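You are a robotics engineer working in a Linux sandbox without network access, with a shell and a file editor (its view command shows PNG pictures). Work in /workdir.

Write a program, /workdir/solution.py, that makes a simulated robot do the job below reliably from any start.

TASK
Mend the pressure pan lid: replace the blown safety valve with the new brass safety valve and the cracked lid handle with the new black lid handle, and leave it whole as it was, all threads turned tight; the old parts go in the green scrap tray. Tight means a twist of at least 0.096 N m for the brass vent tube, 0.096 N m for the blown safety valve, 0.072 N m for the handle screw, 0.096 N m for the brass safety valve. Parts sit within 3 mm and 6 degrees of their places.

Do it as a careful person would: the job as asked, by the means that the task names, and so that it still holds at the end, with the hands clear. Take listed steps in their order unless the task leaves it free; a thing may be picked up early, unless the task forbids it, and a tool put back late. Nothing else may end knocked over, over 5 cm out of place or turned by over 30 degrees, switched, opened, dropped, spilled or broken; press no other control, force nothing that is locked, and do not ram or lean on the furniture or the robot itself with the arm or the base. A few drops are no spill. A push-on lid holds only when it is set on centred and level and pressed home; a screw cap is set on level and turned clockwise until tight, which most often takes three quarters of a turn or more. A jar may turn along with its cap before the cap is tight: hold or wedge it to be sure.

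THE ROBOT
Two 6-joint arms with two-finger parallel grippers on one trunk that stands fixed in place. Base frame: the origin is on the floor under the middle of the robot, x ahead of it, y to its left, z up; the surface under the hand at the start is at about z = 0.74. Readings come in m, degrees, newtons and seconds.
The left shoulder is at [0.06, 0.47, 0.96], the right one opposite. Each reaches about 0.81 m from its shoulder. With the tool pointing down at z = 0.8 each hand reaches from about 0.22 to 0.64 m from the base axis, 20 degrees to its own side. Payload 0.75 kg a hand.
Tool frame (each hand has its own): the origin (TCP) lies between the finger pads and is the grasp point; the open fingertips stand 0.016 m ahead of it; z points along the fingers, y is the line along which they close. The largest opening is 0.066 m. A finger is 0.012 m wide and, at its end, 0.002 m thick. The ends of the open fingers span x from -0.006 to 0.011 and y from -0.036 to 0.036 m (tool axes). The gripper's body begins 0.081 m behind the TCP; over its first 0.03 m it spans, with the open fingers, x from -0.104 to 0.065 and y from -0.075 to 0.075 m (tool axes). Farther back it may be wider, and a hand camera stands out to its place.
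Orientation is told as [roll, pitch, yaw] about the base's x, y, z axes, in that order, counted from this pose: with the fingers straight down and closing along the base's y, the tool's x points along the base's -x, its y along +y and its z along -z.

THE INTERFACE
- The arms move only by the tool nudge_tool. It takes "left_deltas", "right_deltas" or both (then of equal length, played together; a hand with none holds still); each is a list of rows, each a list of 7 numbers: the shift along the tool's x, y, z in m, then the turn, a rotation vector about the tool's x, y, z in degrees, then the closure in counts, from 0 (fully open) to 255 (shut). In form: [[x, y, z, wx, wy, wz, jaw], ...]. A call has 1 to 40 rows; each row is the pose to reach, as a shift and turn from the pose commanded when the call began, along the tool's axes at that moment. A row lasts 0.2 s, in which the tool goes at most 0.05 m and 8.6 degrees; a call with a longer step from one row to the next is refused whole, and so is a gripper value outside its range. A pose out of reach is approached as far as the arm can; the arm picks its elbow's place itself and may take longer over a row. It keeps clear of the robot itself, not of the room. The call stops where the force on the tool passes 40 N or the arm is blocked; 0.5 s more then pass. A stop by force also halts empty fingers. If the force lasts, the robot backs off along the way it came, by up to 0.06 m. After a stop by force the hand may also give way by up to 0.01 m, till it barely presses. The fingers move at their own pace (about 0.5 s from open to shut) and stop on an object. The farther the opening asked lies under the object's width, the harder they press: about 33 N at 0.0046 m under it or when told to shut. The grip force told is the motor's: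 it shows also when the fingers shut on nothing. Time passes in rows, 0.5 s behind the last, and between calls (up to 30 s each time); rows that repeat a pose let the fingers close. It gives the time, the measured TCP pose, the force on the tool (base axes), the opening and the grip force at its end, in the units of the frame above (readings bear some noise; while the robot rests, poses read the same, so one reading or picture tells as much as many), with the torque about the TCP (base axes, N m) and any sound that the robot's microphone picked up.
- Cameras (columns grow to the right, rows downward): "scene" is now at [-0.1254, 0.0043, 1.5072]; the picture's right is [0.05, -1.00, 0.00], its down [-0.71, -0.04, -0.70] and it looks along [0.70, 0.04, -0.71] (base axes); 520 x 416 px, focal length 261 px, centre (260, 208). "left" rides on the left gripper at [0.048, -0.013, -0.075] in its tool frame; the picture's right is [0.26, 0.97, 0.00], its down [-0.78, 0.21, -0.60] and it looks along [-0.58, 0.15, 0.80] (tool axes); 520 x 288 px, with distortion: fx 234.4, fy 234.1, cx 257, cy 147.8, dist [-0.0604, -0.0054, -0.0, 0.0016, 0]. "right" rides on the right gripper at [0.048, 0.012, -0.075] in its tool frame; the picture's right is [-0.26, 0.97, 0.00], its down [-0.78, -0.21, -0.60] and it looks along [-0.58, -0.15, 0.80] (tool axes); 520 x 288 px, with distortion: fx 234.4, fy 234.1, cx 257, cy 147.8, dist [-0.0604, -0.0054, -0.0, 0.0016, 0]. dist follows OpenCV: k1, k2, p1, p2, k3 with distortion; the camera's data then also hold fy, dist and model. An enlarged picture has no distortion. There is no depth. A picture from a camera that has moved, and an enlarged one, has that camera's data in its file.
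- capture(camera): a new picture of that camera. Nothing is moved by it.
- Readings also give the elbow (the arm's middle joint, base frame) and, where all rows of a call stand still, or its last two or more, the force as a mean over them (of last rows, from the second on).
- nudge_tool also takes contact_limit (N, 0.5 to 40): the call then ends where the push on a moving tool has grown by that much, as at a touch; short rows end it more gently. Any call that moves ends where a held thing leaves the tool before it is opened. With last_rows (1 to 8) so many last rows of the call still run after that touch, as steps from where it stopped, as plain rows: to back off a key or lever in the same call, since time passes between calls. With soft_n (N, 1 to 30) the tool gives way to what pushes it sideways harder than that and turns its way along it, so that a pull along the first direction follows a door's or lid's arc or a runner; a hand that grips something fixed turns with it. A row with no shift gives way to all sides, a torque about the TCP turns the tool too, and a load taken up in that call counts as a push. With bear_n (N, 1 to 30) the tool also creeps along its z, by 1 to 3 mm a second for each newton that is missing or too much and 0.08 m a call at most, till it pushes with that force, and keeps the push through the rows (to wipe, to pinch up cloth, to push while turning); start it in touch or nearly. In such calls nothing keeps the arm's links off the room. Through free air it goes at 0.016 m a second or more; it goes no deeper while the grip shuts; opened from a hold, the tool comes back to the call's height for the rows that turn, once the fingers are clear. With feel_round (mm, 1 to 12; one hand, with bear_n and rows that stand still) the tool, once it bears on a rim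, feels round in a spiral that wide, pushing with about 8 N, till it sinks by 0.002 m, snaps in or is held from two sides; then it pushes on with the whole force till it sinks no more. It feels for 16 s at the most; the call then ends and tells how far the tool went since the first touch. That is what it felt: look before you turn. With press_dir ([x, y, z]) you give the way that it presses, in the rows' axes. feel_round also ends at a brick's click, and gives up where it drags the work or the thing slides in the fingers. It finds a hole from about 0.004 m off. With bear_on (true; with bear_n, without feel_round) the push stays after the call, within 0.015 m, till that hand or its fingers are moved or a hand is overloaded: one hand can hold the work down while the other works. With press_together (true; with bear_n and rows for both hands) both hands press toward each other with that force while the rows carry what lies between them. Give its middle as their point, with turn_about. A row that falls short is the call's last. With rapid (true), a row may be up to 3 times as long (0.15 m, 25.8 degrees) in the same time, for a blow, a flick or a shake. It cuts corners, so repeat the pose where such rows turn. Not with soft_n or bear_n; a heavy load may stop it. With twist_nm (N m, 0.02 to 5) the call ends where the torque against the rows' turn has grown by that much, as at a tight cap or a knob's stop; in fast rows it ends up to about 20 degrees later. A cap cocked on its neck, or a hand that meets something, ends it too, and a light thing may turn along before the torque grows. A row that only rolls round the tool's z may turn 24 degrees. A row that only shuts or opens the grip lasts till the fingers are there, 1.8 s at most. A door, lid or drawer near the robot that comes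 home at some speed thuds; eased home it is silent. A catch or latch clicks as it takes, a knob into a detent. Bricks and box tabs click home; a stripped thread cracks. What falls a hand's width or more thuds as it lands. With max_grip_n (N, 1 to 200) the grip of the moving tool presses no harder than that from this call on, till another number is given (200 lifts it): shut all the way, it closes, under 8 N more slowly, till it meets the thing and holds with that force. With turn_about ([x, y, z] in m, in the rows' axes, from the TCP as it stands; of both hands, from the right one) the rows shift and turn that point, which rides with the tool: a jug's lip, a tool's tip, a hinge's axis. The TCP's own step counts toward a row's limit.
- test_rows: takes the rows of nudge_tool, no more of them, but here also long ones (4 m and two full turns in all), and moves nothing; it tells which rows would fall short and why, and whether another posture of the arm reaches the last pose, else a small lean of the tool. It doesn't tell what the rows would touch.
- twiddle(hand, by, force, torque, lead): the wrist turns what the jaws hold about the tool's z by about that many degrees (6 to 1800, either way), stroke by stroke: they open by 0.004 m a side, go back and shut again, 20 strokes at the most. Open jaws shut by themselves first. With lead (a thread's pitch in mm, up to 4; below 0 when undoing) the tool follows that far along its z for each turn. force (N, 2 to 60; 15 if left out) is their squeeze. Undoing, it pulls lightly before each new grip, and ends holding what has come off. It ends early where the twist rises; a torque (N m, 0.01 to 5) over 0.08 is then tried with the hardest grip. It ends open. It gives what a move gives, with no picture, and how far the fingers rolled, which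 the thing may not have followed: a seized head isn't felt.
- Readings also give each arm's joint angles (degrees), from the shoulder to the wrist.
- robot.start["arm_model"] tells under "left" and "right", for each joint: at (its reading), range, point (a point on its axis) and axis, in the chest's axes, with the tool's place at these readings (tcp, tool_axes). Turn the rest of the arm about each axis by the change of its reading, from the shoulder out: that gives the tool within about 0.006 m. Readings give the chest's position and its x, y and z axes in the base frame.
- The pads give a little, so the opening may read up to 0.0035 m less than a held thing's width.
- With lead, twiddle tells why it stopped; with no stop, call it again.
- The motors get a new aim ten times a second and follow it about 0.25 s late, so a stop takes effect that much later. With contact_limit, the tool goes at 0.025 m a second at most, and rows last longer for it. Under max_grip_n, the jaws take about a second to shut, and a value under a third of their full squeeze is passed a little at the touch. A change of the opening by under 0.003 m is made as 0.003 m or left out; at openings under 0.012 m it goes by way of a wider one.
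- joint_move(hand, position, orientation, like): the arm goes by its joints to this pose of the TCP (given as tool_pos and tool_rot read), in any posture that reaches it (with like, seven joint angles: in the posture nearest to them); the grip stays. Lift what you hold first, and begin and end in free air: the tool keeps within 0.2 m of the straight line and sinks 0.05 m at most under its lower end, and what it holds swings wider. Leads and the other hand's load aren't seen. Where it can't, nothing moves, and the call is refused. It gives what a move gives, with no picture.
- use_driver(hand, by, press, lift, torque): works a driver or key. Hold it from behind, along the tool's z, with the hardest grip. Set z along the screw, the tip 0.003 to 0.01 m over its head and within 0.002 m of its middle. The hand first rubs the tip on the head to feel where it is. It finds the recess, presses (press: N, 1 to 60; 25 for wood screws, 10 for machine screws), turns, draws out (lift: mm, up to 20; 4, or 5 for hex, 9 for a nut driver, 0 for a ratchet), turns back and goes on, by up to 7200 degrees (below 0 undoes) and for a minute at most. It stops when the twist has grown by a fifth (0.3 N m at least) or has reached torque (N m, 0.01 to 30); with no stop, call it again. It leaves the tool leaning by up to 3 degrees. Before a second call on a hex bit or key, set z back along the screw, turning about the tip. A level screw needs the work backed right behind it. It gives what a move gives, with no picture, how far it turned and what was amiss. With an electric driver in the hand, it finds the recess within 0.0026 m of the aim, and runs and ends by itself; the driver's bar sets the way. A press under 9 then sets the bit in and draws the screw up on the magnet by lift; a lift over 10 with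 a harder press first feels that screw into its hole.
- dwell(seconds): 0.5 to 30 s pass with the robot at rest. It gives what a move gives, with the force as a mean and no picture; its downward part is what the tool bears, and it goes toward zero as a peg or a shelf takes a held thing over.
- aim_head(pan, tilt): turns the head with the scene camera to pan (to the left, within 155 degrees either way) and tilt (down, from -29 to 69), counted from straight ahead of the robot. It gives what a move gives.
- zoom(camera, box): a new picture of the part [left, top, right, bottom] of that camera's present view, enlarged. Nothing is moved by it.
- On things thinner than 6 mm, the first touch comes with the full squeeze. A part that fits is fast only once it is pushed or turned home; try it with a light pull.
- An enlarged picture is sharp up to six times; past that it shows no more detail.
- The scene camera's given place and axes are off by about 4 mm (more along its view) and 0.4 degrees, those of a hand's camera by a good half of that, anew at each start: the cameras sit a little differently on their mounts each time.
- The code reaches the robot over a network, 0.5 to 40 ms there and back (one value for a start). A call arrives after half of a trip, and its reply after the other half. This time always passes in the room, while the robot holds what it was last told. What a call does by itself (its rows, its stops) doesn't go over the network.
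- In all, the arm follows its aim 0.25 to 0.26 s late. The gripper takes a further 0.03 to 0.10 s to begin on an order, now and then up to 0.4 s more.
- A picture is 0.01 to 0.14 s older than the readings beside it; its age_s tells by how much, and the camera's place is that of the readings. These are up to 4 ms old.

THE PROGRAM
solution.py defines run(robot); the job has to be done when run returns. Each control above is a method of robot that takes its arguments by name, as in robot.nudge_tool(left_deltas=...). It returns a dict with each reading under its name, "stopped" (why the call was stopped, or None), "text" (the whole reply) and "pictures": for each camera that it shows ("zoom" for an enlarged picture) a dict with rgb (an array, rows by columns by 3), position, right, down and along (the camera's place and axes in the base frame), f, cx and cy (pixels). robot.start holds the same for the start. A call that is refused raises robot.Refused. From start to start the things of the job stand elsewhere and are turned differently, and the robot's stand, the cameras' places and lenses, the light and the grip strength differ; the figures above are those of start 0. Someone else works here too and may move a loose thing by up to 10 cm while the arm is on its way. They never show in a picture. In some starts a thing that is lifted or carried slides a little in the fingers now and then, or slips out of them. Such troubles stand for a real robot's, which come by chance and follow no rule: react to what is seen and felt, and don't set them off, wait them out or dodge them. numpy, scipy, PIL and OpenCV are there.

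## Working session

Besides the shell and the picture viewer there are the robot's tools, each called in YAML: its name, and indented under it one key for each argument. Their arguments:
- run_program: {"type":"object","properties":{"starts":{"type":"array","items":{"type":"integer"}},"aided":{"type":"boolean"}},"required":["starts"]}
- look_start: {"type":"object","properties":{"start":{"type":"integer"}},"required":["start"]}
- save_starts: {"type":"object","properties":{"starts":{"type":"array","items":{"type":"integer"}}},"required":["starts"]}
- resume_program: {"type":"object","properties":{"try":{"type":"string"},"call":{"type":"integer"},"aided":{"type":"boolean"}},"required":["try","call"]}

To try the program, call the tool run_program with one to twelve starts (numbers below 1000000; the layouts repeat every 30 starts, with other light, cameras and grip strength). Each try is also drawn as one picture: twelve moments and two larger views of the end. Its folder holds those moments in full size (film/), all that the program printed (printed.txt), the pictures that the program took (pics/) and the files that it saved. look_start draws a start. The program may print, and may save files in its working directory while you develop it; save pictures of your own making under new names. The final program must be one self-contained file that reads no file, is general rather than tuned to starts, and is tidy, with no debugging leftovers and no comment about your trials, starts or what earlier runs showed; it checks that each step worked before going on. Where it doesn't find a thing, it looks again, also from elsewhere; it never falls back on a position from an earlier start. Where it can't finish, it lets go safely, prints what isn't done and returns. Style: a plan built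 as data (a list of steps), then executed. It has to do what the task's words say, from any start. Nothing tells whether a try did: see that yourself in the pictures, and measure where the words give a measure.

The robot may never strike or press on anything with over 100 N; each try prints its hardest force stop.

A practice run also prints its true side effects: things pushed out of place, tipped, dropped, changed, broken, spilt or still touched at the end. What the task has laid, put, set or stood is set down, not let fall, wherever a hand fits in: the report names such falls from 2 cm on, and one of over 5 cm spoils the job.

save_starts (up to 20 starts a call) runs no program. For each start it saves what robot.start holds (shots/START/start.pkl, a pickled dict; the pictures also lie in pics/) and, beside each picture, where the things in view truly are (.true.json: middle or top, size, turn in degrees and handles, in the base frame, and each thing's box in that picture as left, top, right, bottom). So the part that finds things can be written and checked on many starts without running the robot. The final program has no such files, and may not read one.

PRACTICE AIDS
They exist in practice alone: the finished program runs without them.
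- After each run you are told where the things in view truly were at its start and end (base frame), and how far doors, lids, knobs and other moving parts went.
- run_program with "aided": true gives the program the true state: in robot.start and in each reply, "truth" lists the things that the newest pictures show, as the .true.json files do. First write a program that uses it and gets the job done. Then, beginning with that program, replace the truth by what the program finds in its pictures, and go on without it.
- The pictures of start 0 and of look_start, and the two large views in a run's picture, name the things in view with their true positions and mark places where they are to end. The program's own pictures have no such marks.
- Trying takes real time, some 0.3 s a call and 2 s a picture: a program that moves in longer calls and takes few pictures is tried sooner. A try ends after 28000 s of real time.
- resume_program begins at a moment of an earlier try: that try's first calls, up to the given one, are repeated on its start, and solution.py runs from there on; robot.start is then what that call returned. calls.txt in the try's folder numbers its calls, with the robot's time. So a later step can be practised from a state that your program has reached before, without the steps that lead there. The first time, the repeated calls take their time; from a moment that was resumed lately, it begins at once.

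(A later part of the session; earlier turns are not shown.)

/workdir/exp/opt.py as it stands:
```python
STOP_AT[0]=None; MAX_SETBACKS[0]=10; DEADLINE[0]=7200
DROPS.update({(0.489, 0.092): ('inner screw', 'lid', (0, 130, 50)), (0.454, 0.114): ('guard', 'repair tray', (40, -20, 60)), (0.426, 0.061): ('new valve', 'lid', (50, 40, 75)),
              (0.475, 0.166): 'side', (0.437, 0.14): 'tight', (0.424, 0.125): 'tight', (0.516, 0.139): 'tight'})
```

```bash
cd /workdir; wc src/*.py exp/dev.py exp/opt.py exp/watch.py; cat src/10_geom.py src/40_arm.py
```

```text
   207    939   7494 src/10_geom.py
   262   1960  14986 src/20_vision.py
    71    700   4479 src/30_models.py
   394   2291  19260 src/40_arm.py
   131    936   6561 src/50_things.py
   221   1584  12797 src/60_bench.py
   174   1285  10752 src/65_find.py
   370   2312  19563 src/70_handling.py
   276   1602  13497 src/80_job.py
    63    320   2739 src/90_plan.py
   155    647  10657 exp/dev.py
     3     39    344 exp/opt.py
    51    160   2671 exp/watch.py
  2378  14775 125800 total
from collections import Counter, namedtuple
from contextlib import suppress
from copy import copy
from itertools import product
from operator import attrgetter

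import cv2
import numpy as np
from scipy.linalg import block_diag
from scipy.spatial import ConvexHull
from scipy.spatial.transform import Rotation

MM = 0.001
TABLE = 0.74
UP = np.array([0.0, 0.0, 1.0])
DOWNWARD = np.diag([-1.0, 1.0, -1.0])


# ---------------------------------------------------------------- poses (4 x 4 matrices)

def turn(degrees):
    """Rotation matrix of a rotation vector in degrees."""
    return cv2.Rodrigues(np.radians(np.asarray(degrees, float)))[0]


def turn_of(rot):
    """Rotation vector in degrees of a rotation matrix."""
    axis = np.array([rot[2, 1] - rot[1, 2], rot[0, 2] - rot[2, 0], rot[1, 0] - rot[0, 1]]) / 2
    sine, cosine = np.sqrt(axis @ axis), (np.trace(rot) - 1) / 2
    if sine < 1e-6 and cosine < 0:
        return Rotation.from_matrix(rot).as_rotvec(degrees=True)
    return axis * np.degrees(np.arctan2(sine, cosine) / sine if sine > 0 else 1.0)


def pose(pos=(0, 0, 0), rot=None):
    out = np.eye(4)
    out[:3, 3] = pos
    if rot is not None:
        out[:3, :3] = rot
    return out


def shift(x=0.0, y=0.0, z=0.0):
    return pose((x, y, z))


def spin(degrees):
    return pose(rot=turn((0, 0, degrees)))


def flat(x, y, z, yaw):
    return pose((x, y, z), turn((0, 0, yaw)))


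def inv(a):
    return pose(-a[:3, :3].T @ a[:3, 3], a[:3, :3].T)


def carry(a, points):
    return np.asarray(points, float) @ a[:3, :3].T + a[:3, 3]


def yaw_of(a):
    return float(np.degrees(np.arctan2(a[1, 0], a[0, 0])))


def wrap(degrees, period=360.0):
    return (degrees + period / 2) % period - period / 2


def unit(v):
    v = np.asarray(v, float)
    return v / np.maximum(np.linalg.norm(v, axis=-1, keepdims=True), 1e-12)


def angle_between(a, b):
    return float(np.degrees(np.arccos(np.clip(unit(a) @ unit(b), -1, 1))))


def align(a, b):
    """The least rotation that takes direction a to direction b."""
    axis = np.cross(unit(a), unit(b))
    if np.linalg.norm(axis) < 1e-9:
        axis = np.cross(unit(a), (0.6, 0.8, 0.01))
    return turn(unit(axis) * angle_between(a, b))


def twist(step, about):
    """The motion of a shift (m) and a turn (degrees) about a point."""
    rot = turn(step[3:])
    return pose(about - rot @ about + step[:3], rot)


def twist_of(motion, about):
    return np.r_[carry(motion, about) - about, turn_of(motion[:3, :3])]


# ---------------------------------------------------------------- shapes (given in mm)

class Solid:
    """A convex body. Its outline counts as an edge, and so does every fold sharper than `fold`.
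    One without weight isn't looked for; one that doesn't block is hollow."""

    def __init__(self, points, fold=28.0, weight=1.0, blocks=True):
        self.points = np.asarray(points, float) * MM
        self.weight, self.blocks = weight, blocks
        hull = ConvexHull(self.points)
        face, corner = np.nonzero(hull.neighbors > np.arange(len(hull.neighbors))[:, None])
        other = hull.neighbors[face, corner]
        normals = hull.equations[:, :3]
        bend = np.degrees(np.arccos(np.clip((normals[face] * normals[other]).sum(1), -1, 1)))
        real = bend > 0.05
        face, corner, other = face[real], corner[real], other[real]
        self.starts = self.points[hull.simplices[face, (corner + 1) % 3]]
        self.ends = self.points[hull.simplices[face, (corner + 2) % 3]]
        self.sides = hull.equations[face], hull.equations[other]
        self.sharp = bend[real] > fold
        self.planes = hull.equations[np.unique(hull.equations.round(6), axis=0, return_index=True)[1]]
        self.middle = (self.points.min(0) + self.points.max(0)) / 2
        self.radius = np.linalg.norm(self.points - self.middle, axis=1).max()

    def moved(self, by):
        other, back = copy(self), inv(by)
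        for name in ("points", "starts", "ends", "middle"):
            setattr(other, name, carry(by, getattr(self, name)))
        other.sides, other.planes = [side @ back for side in self.sides], self.planes @ back
        return other

    def edges(self, eye):
        first, second = (side[:, :3] @ eye + side[:, 3] > 0 for side in self.sides)
        seen = (first != second) | (first & self.sharp)
        return self.starts[seen], self.ends[seen]

    def hides(self, eye, points, margin):
        rays = points - eye
        way = unit(rays)
        near = np.linalg.norm(np.cross(way, self.middle - eye), axis=1) < self.radius + abs(margin)
        out = np.zeros(len(points), bool)
        if near.any():
            slope = rays[near] @ self.planes[:, :3].T
            slope[np.abs(slope) < 1e-12] = 1e-12
            at = -(self.planes[:, :3] @ eye + self.planes[:, 3] - margin) / slope
            enter = np.where(slope < 0, at, 0.0).max(1)
            out[near] = enter < np.where(slope > 0, at, 1.0).min(1)
        return out

    def depth(self, points):
        """How far each point lies outside (at least), or inside where negative."""
        return (points @ self.planes[:, :3].T + self.planes[:, 3]).max(1)


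class Ring:
    """A circle drawn on a surface that faces up, such as the rim of a hole."""

    blocks = False

    def __init__(self, x, y, z, radius, weight=1.0):
        self.points = np.array(circle(radius, z, x, y, 64)) * MM
        self.normal, self.weight = UP, weight

    def moved(self, by):
        other = copy(self)
        other.points, other.normal = carry(by, self.points), by[:3, :3] @ self.normal
        return other

    def edges(self, eye):
        keep = slice(None) if (eye - self.points[0]) @ self.normal > 0 else slice(0)
        return self.points[keep], np.roll(self.points, 1, 0)[keep]


def circle(radius, z, x=0.0, y=0.0, n=48):
    return [(x + radius * np.cos(a), y + radius * np.sin(a), z) for a in np.arange(n) * 2 * np.pi / n]


def lathe(profile, x=0.0, y=0.0, n=48, **options):
    return Solid([p for radius, z in profile for p in circle(radius, z, x, y, n)], **options)


def box(x0, x1, half_y, z0, z1, y=0.0, **options):
    return Solid([(x, y + side, z) for x in (x0, x1) for side in (-half_y, half_y) for z in (z0, z1)], **options)


def rounded(corners, radius, **options):
    """The hull of balls round the given points: only its outline shows."""
    ball = [(radius * np.cos(e) * np.cos(a), radius * np.cos(e) * np.sin(a), radius * np.sin(e))
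            for e in np.radians(np.arange(-90, 91, 30)) for a in np.radians(np.arange(0, 360, 30))]
    return Solid((np.array(corners, float)[:, None] + ball).reshape(-1, 3), fold=180.0, **options)


def moved(model, by):
    return [part.moved(by) for part in model]


def samples(model, step):
    """Points along the edges of a model, about a step apart."""
    points = np.vstack([np.linspace(a, b, int(np.linalg.norm(b - a) / step * 2) + 2)
                        for part in model if part.blocks for a, b in zip(part.starts, part.ends)])
    return points[np.unique((points / step).round(), axis=0, return_index=True)[1]]


def clearance(solids, points, most):
    """How far the points stay from the solids and the table, up to `most`."""
    least, low, high = min(most, points[:, 2].min() - TABLE), points.min(0) - most, points.max(0) + most
    for solid in solids:
        if (solid.middle + solid.radius > low).all() and (solid.middle - solid.radius < high).all():
            least = min(least, solid.depth(points).min())
    return least


# ---------------------------------------------------------------- the arms

JOINTS = [0, 1, 3, 4, 5, 6]
LEAD_UP = np.array([0.10, 0.52, 0.32, 0.10, 0.12, 0.10])
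LEAD_DOWN = np.array([0.10, 0.98, 0.30, 0.10, 0.12, 0.10])
MOST_LEAD = np.array([1.0, 2.5, 1.5, 0.6, 0.6, 0.6])
LEAD_AT_REST = (LEAD_UP - LEAD_DOWN) / 2
SOFTNESS = np.array([0.1, 0.22, 0.18, 0.0, 0.0, 0.0])
OFFSET_DOUBT = np.array([1.0, 1.0, 1.0, 2.0, 2.0, 2.0])
STICK = np.array([0.08, 0.12, 0.12, 0.10, 0.10, 0.10])
JOINT_CHOICES = [[j for j in range(6) if k >> j & 1] for k in range(1, 64)]
SHUT = 255.0
WRIST = np.array([0.0, 0.0, -0.2])


def jaw_for(opening):
    return float(np.interp(opening / MM, [0.0, 11.8, 14.0, 26.9, 45.1, 66.1], [SHUT, 210, 200, 150, 80, 0]))


class Trouble(Exception):
    """A step did not work."""


class Link:
    """Calls the robot and keeps its newest readings."""

    def __init__(self, robot):
        self.robot, self.now, self.arms = robot, robot.start, []

    def call(self, control, **arguments):
        reply = getattr(self.robot, control)(**arguments)
        if "left_tool_pos" in reply:
            self.now = reply
            for arm in self.arms:
                arm.read()
        return reply

    def picture(self, camera):
        return self.call("capture", camera=camera)["pictures"][camera]

    def enlarged(self, camera, lens, point, span):
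        """A picture that is about `span` high at a point. `lens` is the camera's whole view."""
        times = min(lens.height / (span * lens.scale(point)), 6.0)
        if times < 1.1:
            return self.picture(camera)
        half = np.array([lens.width, lens.height]) / times / 2
        middle = np.clip(lens.project(point), half, (lens.width, lens.height) - half)
        corners = [float(x) for x in (*(middle - half), *(middle + half))]
        return self.call("zoom", camera=camera, box=corners)["pictures"]["zoom"]


class Chain:
    """The kinematics of one arm, angles in degrees."""

    def __init__(self, model, chest):
        self.zero = np.array(model["at"])[JOINTS]
        self.limits = np.array(model["range"])[JOINTS]
        self.points = carry(chest, np.array(model["point"])[JOINTS])
        self.axes = unit(np.array(model["axis"])[JOINTS]) @ chest[:3, :3].T
        u, _, v = np.linalg.svd(np.array(model["tool_axes"]).T)
        self.end = chest @ pose(model["tcp"], u @ v)

    def walk(self, joints):
        """The tool's pose, and a point on each joint's axis with its direction."""
        motion, points, axes = np.eye(4), [], []
        for point, axis, angle in zip(self.points, self.axes, joints - self.zero):
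            points.append(carry(motion, point)), axes.append(motion[:3, :3] @ axis)
            rot = turn(axis * angle)
            motion = motion @ pose(point - rot @ point, rot)
        return motion @ self.end, np.array(points), np.array(axes)

    def forward(self, joints):
        return self.walk(joints)[0]

    def slopes(self, joints, point):
        """How a point that rides with the tool shifts (m) and turns (degrees) for a degree of each joint."""
        _, points, axes = self.walk(joints)
        return np.vstack([np.radians(np.cross(axes, point - points)).T, axes.T])

    def solve(self, goal, joints):
        """The joint angles nearest to the given ones that reach a pose, or None."""
        joints, weights = np.array(joints, float), np.array([300.0] * 3 + [1.0] * 3)
        for _ in range(25):
            here = self.forward(joints)
            miss = twist_of(goal @ inv(here), here[:3, 3]) * weights
            if np.abs(miss).max() < 2e-3:
                return joints
            slopes = self.slopes(joints, here[:3, 3]) * weights[:, None]
            step = np.linalg.solve(slopes.T @ slopes + 1e-4 * np.eye(6), slopes.T @ miss)
            joints += step * min(1.0, 20 / max(np.abs(step).max(), 1e-9))
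        return None


def between(a, b, share):
    return pose(a[:3, 3] + share * (b[:3, 3] - a[:3, 3]),
                turn(share * turn_of(b[:3, :3] @ a[:3, :3].T)) @ a[:3, :3])


def gap(a, b):
    """How far two poses lie apart, in m and in degrees."""
    return np.linalg.norm(a[:3, 3] - b[:3, 3]), np.linalg.norm(turn_of(a[:3, :3].T @ b[:3, :3]))


class Arm:
    """One arm with its hand and camera.

    The joints truly stand a few degrees off their readings; `offsets` is learnt from every look at a
    thing that lies level. They also stick, so `aim`, their command, is kept ahead of them."""

    def __init__(self, link, side):
        self.link, self.side = link, side
        start = link.robot.start
        chest = pose(start["chest position"], np.array(start["chest axes"], float).T)
        self.chain = Chain(start["arm_model"][side], chest)
        self.offsets, self.doubt = np.zeros(6), np.diag(OFFSET_DOUBT ** 2)
        self.learnt_at = None
        self.jaw, self.touching, self.calibrated = 0.0, False, False
        self.read()
        self.lens = View(start["pictures"][side])
        self.mount = inv(self.told) @ self.lens.camera
        self.aim = self.joints + self.felt_lead()
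        link.arms.append(self)

    def reading(self, name):
        return np.array(self.link.now[f"{self.side}_{name}"], float)

    def read(self):
        rot = Rotation.from_euler("xyz", self.reading("tool_rot"), degrees=True).as_matrix() @ DOWNWARD
        self.told = pose(self.reading("tool_pos"), rot)
        angles = self.reading("joint angles")[JOINTS]
        solved = self.chain.solve(self.told, angles)
        self.joints = angles if solved is None else solved
        self.opening = float(self.reading("opening"))
        self.force = self.reading("mean force" if f"{self.side}_mean force" in self.link.now else "wrist_force")
        self.torque = float(-self.reading("torque") @ rot[:, 2])

    def felt_lead(self):
        """How far the commands lead the joints, by the force reading. Friction shows in it only by half."""
        wrist = self.chain.walk(self.joints)[1][4]
        torques = -np.degrees(self.force @ self.chain.slopes(self.joints, wrist)[:3])
        return SOFTNESS * torques * (1 if self.touching else 2)

    @property
    def place(self):
        return self.chain.forward(self.joints + self.offsets)

    def distance(self, points):
        """How far points lie from the shoulder, seen from above."""
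        return np.linalg.norm((points - self.chain.points[0])[..., :2], axis=-1)

    def joints_for(self, goal, near):
        joints = self.chain.solve(goal, near + self.offsets)
        return None if joints is None else joints - self.offsets

    def posture(self, goal):
        """The joint angles that reach a pose with the elbow up and the wrist bent down, or None."""
        chain, joints = self.chain, self.chain.zero.copy()
        if self.distance(carry(goal, WRIST)) > 0.59:
            return None
        bearings = [np.degrees(np.arctan2(*(a[:3, 3] - chain.points[0])[1::-1])) for a in (chain.end, goal)]
        joints[0] += (bearings[1] - bearings[0]) * np.sign(chain.axes[0][2])
        here, _, axes = chain.walk(joints)
        rest = goal[:3, :3] @ (align(here[:3, 2], goal[:3, 2]) @ here[:3, :3]).T
        joints[5] += turn_of(rest) @ goal[:3, 2] * np.sign(axes[5] @ here[:3, 2])
        joints = self.joints_for(goal, joints)
        if joints is None:
            return None
        joints[5] = wrap(joints[5])
        inside = (joints > chain.limits[:, 0] + 4) & (joints < chain.limits[:, 1] - 4)
        return joints if inside.all() and joints[0] < 70 and joints[2] > 25 and joints[4] > 8 and abs(joints[3]) < 110 else None

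    def strain(self, goal):
        """How awkward a pose is for the arm: 0 where it is easy, infinite out of reach."""
        joints = self.posture(goal)
        if joints is None:
            return np.inf
        over = np.array([3 * (joints[0] - 64), 72 - joints[2], joints[2] - 140, 35 - joints[4], joints[4] - 110,
                         abs(joints[3]) - 55, abs(joints[5]) - 145])
        return float(((np.maximum(over, 0) / 12) ** 2).sum() + (joints[5] / 250) ** 2)

    # ------------------------------------------------------------ moving

    def set_jaw(self, opening):
        if opening is not None:
            self.jaw = jaw_for(opening)

    def play(self, aims, jaws=None, **options):
        """One call through the given joint commands. Gives why it was stopped, or None."""
        back = inv(self.chain.forward(self.aim))
        steps = [back @ self.chain.forward(aim) for aim in aims]
        jaws = [self.jaw] * len(aims) if jaws is None else jaws
        rows = [[float(x) for x in (*step[:3, 3], *turn_of(step[:3, :3]), jaw)] for step, jaw in zip(steps, jaws)]
        stopped = self.link.call("nudge_tool", **{f"{self.side}_deltas": rows}, **options)["stopped"]
        lead = self.felt_lead()
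        if not stopped:
            asked = aims[-1] - self.joints
            lead = asked if self.touching else np.where(SOFTNESS > 0, (asked + lead) / 2, np.clip(asked, -LEAD_UP, LEAD_UP))
        self.aim = self.joints + np.clip(lead, -MOST_LEAD, MOST_LEAD)
        return stopped

    def run(self, aims, jaws=None):
        stopped = self.play(aims, jaws)
        if stopped:
            raise Trouble(f"the {self.side} arm stopped: {stopped}")

    def route(self, goals, pace, turn_pace):
        """Joint commands along straight lines through the goals, each joint led by what it sticks."""
        aims, here, joints, lead = [], self.place, self.joints, self.aim - self.joints
        for goal in goals:
            length, angle = gap(here, goal)
            rows = int(max(1, np.ceil(length / pace), np.ceil(angle / turn_pace)))
            for row in range(1, rows + 1):
                reached = self.joints_for(between(here, goal, row / rows), joints)
                if reached is None:
                    raise Trouble(f"a place is out of the {self.side} arm's reach")
                way = reached - joints
                lead = lead + np.minimum(np.abs(way) * rows / 0.1, 1) * (np.where(way > 0, LEAD_UP, -LEAD_DOWN) - lead)
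                aims.append(reached + lead)
                joints = reached
            here = goal
        return aims

    def move(self, *goals, opening=None, pace=0.025, turn_pace=6.0):
        self.set_jaw(opening)
        self.touching = False
        aims = self.route(goals, pace, turn_pace)
        for part in np.array_split(np.array(aims), int(np.ceil(len(aims) / 24))):
            self.run(list(part))

    def push(self, newtons):
        """What the joint commands must lead by to press straight down."""
        return -newtons * SOFTNESS * np.degrees(self.chain.slopes(self.joints, self.told[:3, 3])[2])

    def bear(self, newtons=0.0):
        """Take the strain off the joints, so that they don't creep on, and leave a push straight down."""
        self.touching = newtons > 0
        self.play([self.joints + LEAD_AT_REST + self.push(newtons)] * 3)

    def step(self, chosen, by, rows=1):
        """Turn only the chosen joints."""
        aim, way = self.joints + LEAD_AT_REST, np.zeros(6)
        aim[chosen] = self.joints[chosen] + np.where(by > 0, LEAD_UP[chosen], -LEAD_DOWN[chosen])
        way[chosen] = by
        rows = max(rows, int(np.ceil(np.abs(by).sum() / 3)))
        self.run([aim + way * min(row / rows, 1) for row in range(rows + 2)])

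    def slopes(self, point):
        return self.chain.slopes(self.joints + self.offsets, carry(self.place, point))

    def miss(self, goal, point):
        """The shift and turn, in the base frame, that would take a point of the tool to its goal."""
        return twist_of(goal @ inv(self.place), carry(self.place, point))

    def settle(self, goal, point=TIP, within=1.2 * MM):
        """Small steps, each by the joints that suit it best, till the tool is near its goal."""
        self.touching = False
        weights = np.array([1 / within] * 3 + [1.5] * 3)
        for _ in range(4):
            want, slopes = self.miss(goal, point) * weights, self.slopes(point) * weights[:, None]
            if np.abs(want).max() < 1:
                break
            options = []
            for chosen in JOINT_CHOICES:
                part = slopes[:, chosen]
                step = np.linalg.lstsq(part, want, rcond=None)[0]
                options.append((((part @ step - want) ** 2).sum() + ((part * STICK[chosen]) ** 2).sum(), chosen, step))
            _, chosen, step = min(options, key=lambda option: option[0])
            self.step(chosen, 0.9 * step)

    def line_up(self, goal, point=TIP, sinking=False, within=0.35 * MM):
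        """Turn the wrist, which hardly sticks, till a point of the tool is right over its goal, or till
        `sink` would take it there."""
        self.touching = False
        weights = np.array([1 / within, 1 / within, 2.5])
        for _ in range(7):
            miss, slopes = self.miss(goal, point), self.slopes(point)
            way = slopes[:, 1] / slopes[2, 1] if sinking else np.eye(6)[2]
            miss = (miss - way * miss[2])[[0, 1, 5]] * weights
            slopes = (slopes - np.outer(way, slopes[2]))[[0, 1, 5], 3:] * weights[:, None]
            if np.abs(miss).max() < 1:
                break
            by = np.linalg.solve(slopes.T @ slopes + 0.3 * np.eye(3), slopes.T @ miss)
            useful = np.abs(by) * np.linalg.norm(slopes, axis=0) > 0.4
            if useful.any():
                self.step(np.arange(3, 6)[useful], by[useful])

    def height(self, point=TIP):
        return carry(self.place, point)[2]

    def plumb(self, level, point=TIP):
        """Take a point straight up or down to a height, by the shoulder and the wrist alone."""
        way = level - self.height(point)
        self.touching = False
        by = np.linalg.lstsq(self.slopes(point)[:3, [1, 3, 4]], way * UP, rcond=0.05)[0]
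        self.step([1, 3, 4], by, rows=1 + int(abs(way) / (3 * MM)))

    def sink(self, level, point=TIP, spare=0.0):
        """Lower a point to a height by the shoulder alone, pressing lightly on what stops it. Gives how
        far above that height it stays."""
        for extra in (0.0, spare):
            way = level - self.height(point)
            if way < -0.3 * MM:
                self.touching = True
                self.step([1], np.array([(way - extra) / self.slopes(point)[2, 1]]), rows=1 + int(-way / (2.5 * MM)))
        return self.height(point) - level

    def grip(self, opening):
        """Move only the fingers. Gives the opening reached."""
        self.set_jaw(opening)
        self.play([self.aim] * 2)
        return self.opening

    def rolled(self, degrees):
        """The present command with the hand rolled clockwise, as seen from above."""
        _, _, axes = self.chain.walk(self.joints)
        return self.aim + np.r_[np.zeros(5), degrees * np.sign(axes[5] @ self.told[:3, 2])]

    def roll_rows(self, start, end, jaw, pace=23.5, push=0.0):
        steps = max(1, int(np.ceil(abs(end - start) / pace)))
        return [(self.rolled(start + (end - start) * (k + 1) / steps) + push, jaw) for k in range(steps)]

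    def strokes(self, starts, end):
        """For each start: roll there with open fingers, grip and roll to `end`, in degrees from the present roll.
        Ends holding. Gives why it was stopped, or None."""
        rows, angle = [], 0.0
        for start in starts:
            rows += self.roll_rows(angle, angle, self.jaw) + self.roll_rows(angle, start, self.jaw) + self.roll_rows(start, start, SHUT)
            rows += self.roll_rows(start, end, SHUT) + self.roll_rows(end, end, SHUT)
            angle = end
        return self.play(*zip(*rows))

    def roll(self, degrees, pace=23.5, **options):
        """Roll clockwise and stay. Gives why the roll was stopped, or None."""
        aims = [aim for aim, _ in self.roll_rows(0.0, degrees, self.jaw, pace)]
        return self.play(aims + aims[-1:], **options)

    # ------------------------------------------------------------ seeing

    def views(self, point, *spans):
        """Pictures that are about so high at a point."""
        self.lens.camera = self.place @ self.mount
        return [View(self.link.enlarged(self.side, self.lens, point, span), self.lens.camera) for span in spans]

    def in_view(self):
        """The hand, as something that hides other things."""
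        return hand(self.opening), self.place, 0.5 * MM

    def sight(self, views, model, place, about, strays, others, riders):
        """Fit a thing that lies level, and improve the joint offsets by it. Each of `strays` is a guess at
        how far (m, degrees) it may lie from `place`; the later ones serve where the first fits poorly."""
        doubt = np.zeros((10, 10))
        doubt[:6, :6] = self.doubt
        if self.learnt_at is not None:
            travel = np.abs(self.joints - self.learnt_at)
            doubt[:6, :6] += np.diag(0.02 ** 2 + (0.004 * travel) ** 2 + (0.002 * travel[:5].sum()) ** 2)
        slopes = np.zeros((6, 10))
        slopes[:, :6] = -self.chain.slopes(self.joints + self.offsets, carry(place, about))
        slopes[:3, 6:9], slopes[5, 9] = np.eye(3), 1.0
        slopes = np.kron(np.eye(2), place[:3, :3].T) @ slopes
        priors = [doubt + np.diag([0.0] * 6 + [far, far, 0.4 * MM, turned]) ** 2 for far, turned in strays]
        spreads = [slopes @ prior @ slopes.T + doubts(0.2 * MM, 0.1) for prior in priors]
        seen, which = find_any(views, model, place, spreads, about, others, riders)
        if seen.score < FAIR:
            return seen
        gain = priors[which] @ slopes.T @ np.linalg.inv(spreads[which])
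        change = gain @ twist_of(inv(place) @ seen.place, about)
        self.doubt = (priors[which] - gain @ (spreads[which] - seen.doubt) @ gain.T)[:6, :6]
        before = self.place
        self.offsets, self.learnt_at = self.offsets + change[:6], self.joints
        for view in views:
            view.camera = self.place @ self.mount
        found = self.place @ inv(before) @ seen.place
        level = spin(yaw_of(found))
        return seen._replace(place=pose(carry(found, about) - carry(level, about)) @ level)

    def calibrate(self):
        """Find how the camera sits on its mount, from how it sees the fingers."""
        about, groups = np.array([0.003, 0, 0.016]), []
        for opening in (0.014, 0.05):
            self.grip(opening)
            tips = [about] if opening < 0.02 else [about + (0, side * self.opening / 2, 0) for side in (-1, 1)]
            views = [self.views(carry(self.place, tip - (0, 0, 0.006)), 0.034)[0] for tip in tips]
            for view in views:
                view.camera, view.model = self.mount, fingers(self.opening)
            groups += views
        tries = [fit(groups, None, place, doubts(3 * MM, 0.25), self.mount[:3, 3], expected=np.eye(4), start=3 * MM)
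                 for _, place in seek(groups[0], groups[0].model, [np.eye(4)], 7 * MM, about, grain=0.3 * MM)]
        best = fit(groups, None, max(tries, key=score_of).place, doubts(15 * MM, 0.25), self.mount[:3, 3],
                   expected=np.eye(4), start=0.6 * MM)
        if best.score < FAIR:
            raise Trouble(f"the {self.side} camera does not show the fingers clearly")
        self.mount, self.calibrated = inv(best.place) @ self.mount, True
```

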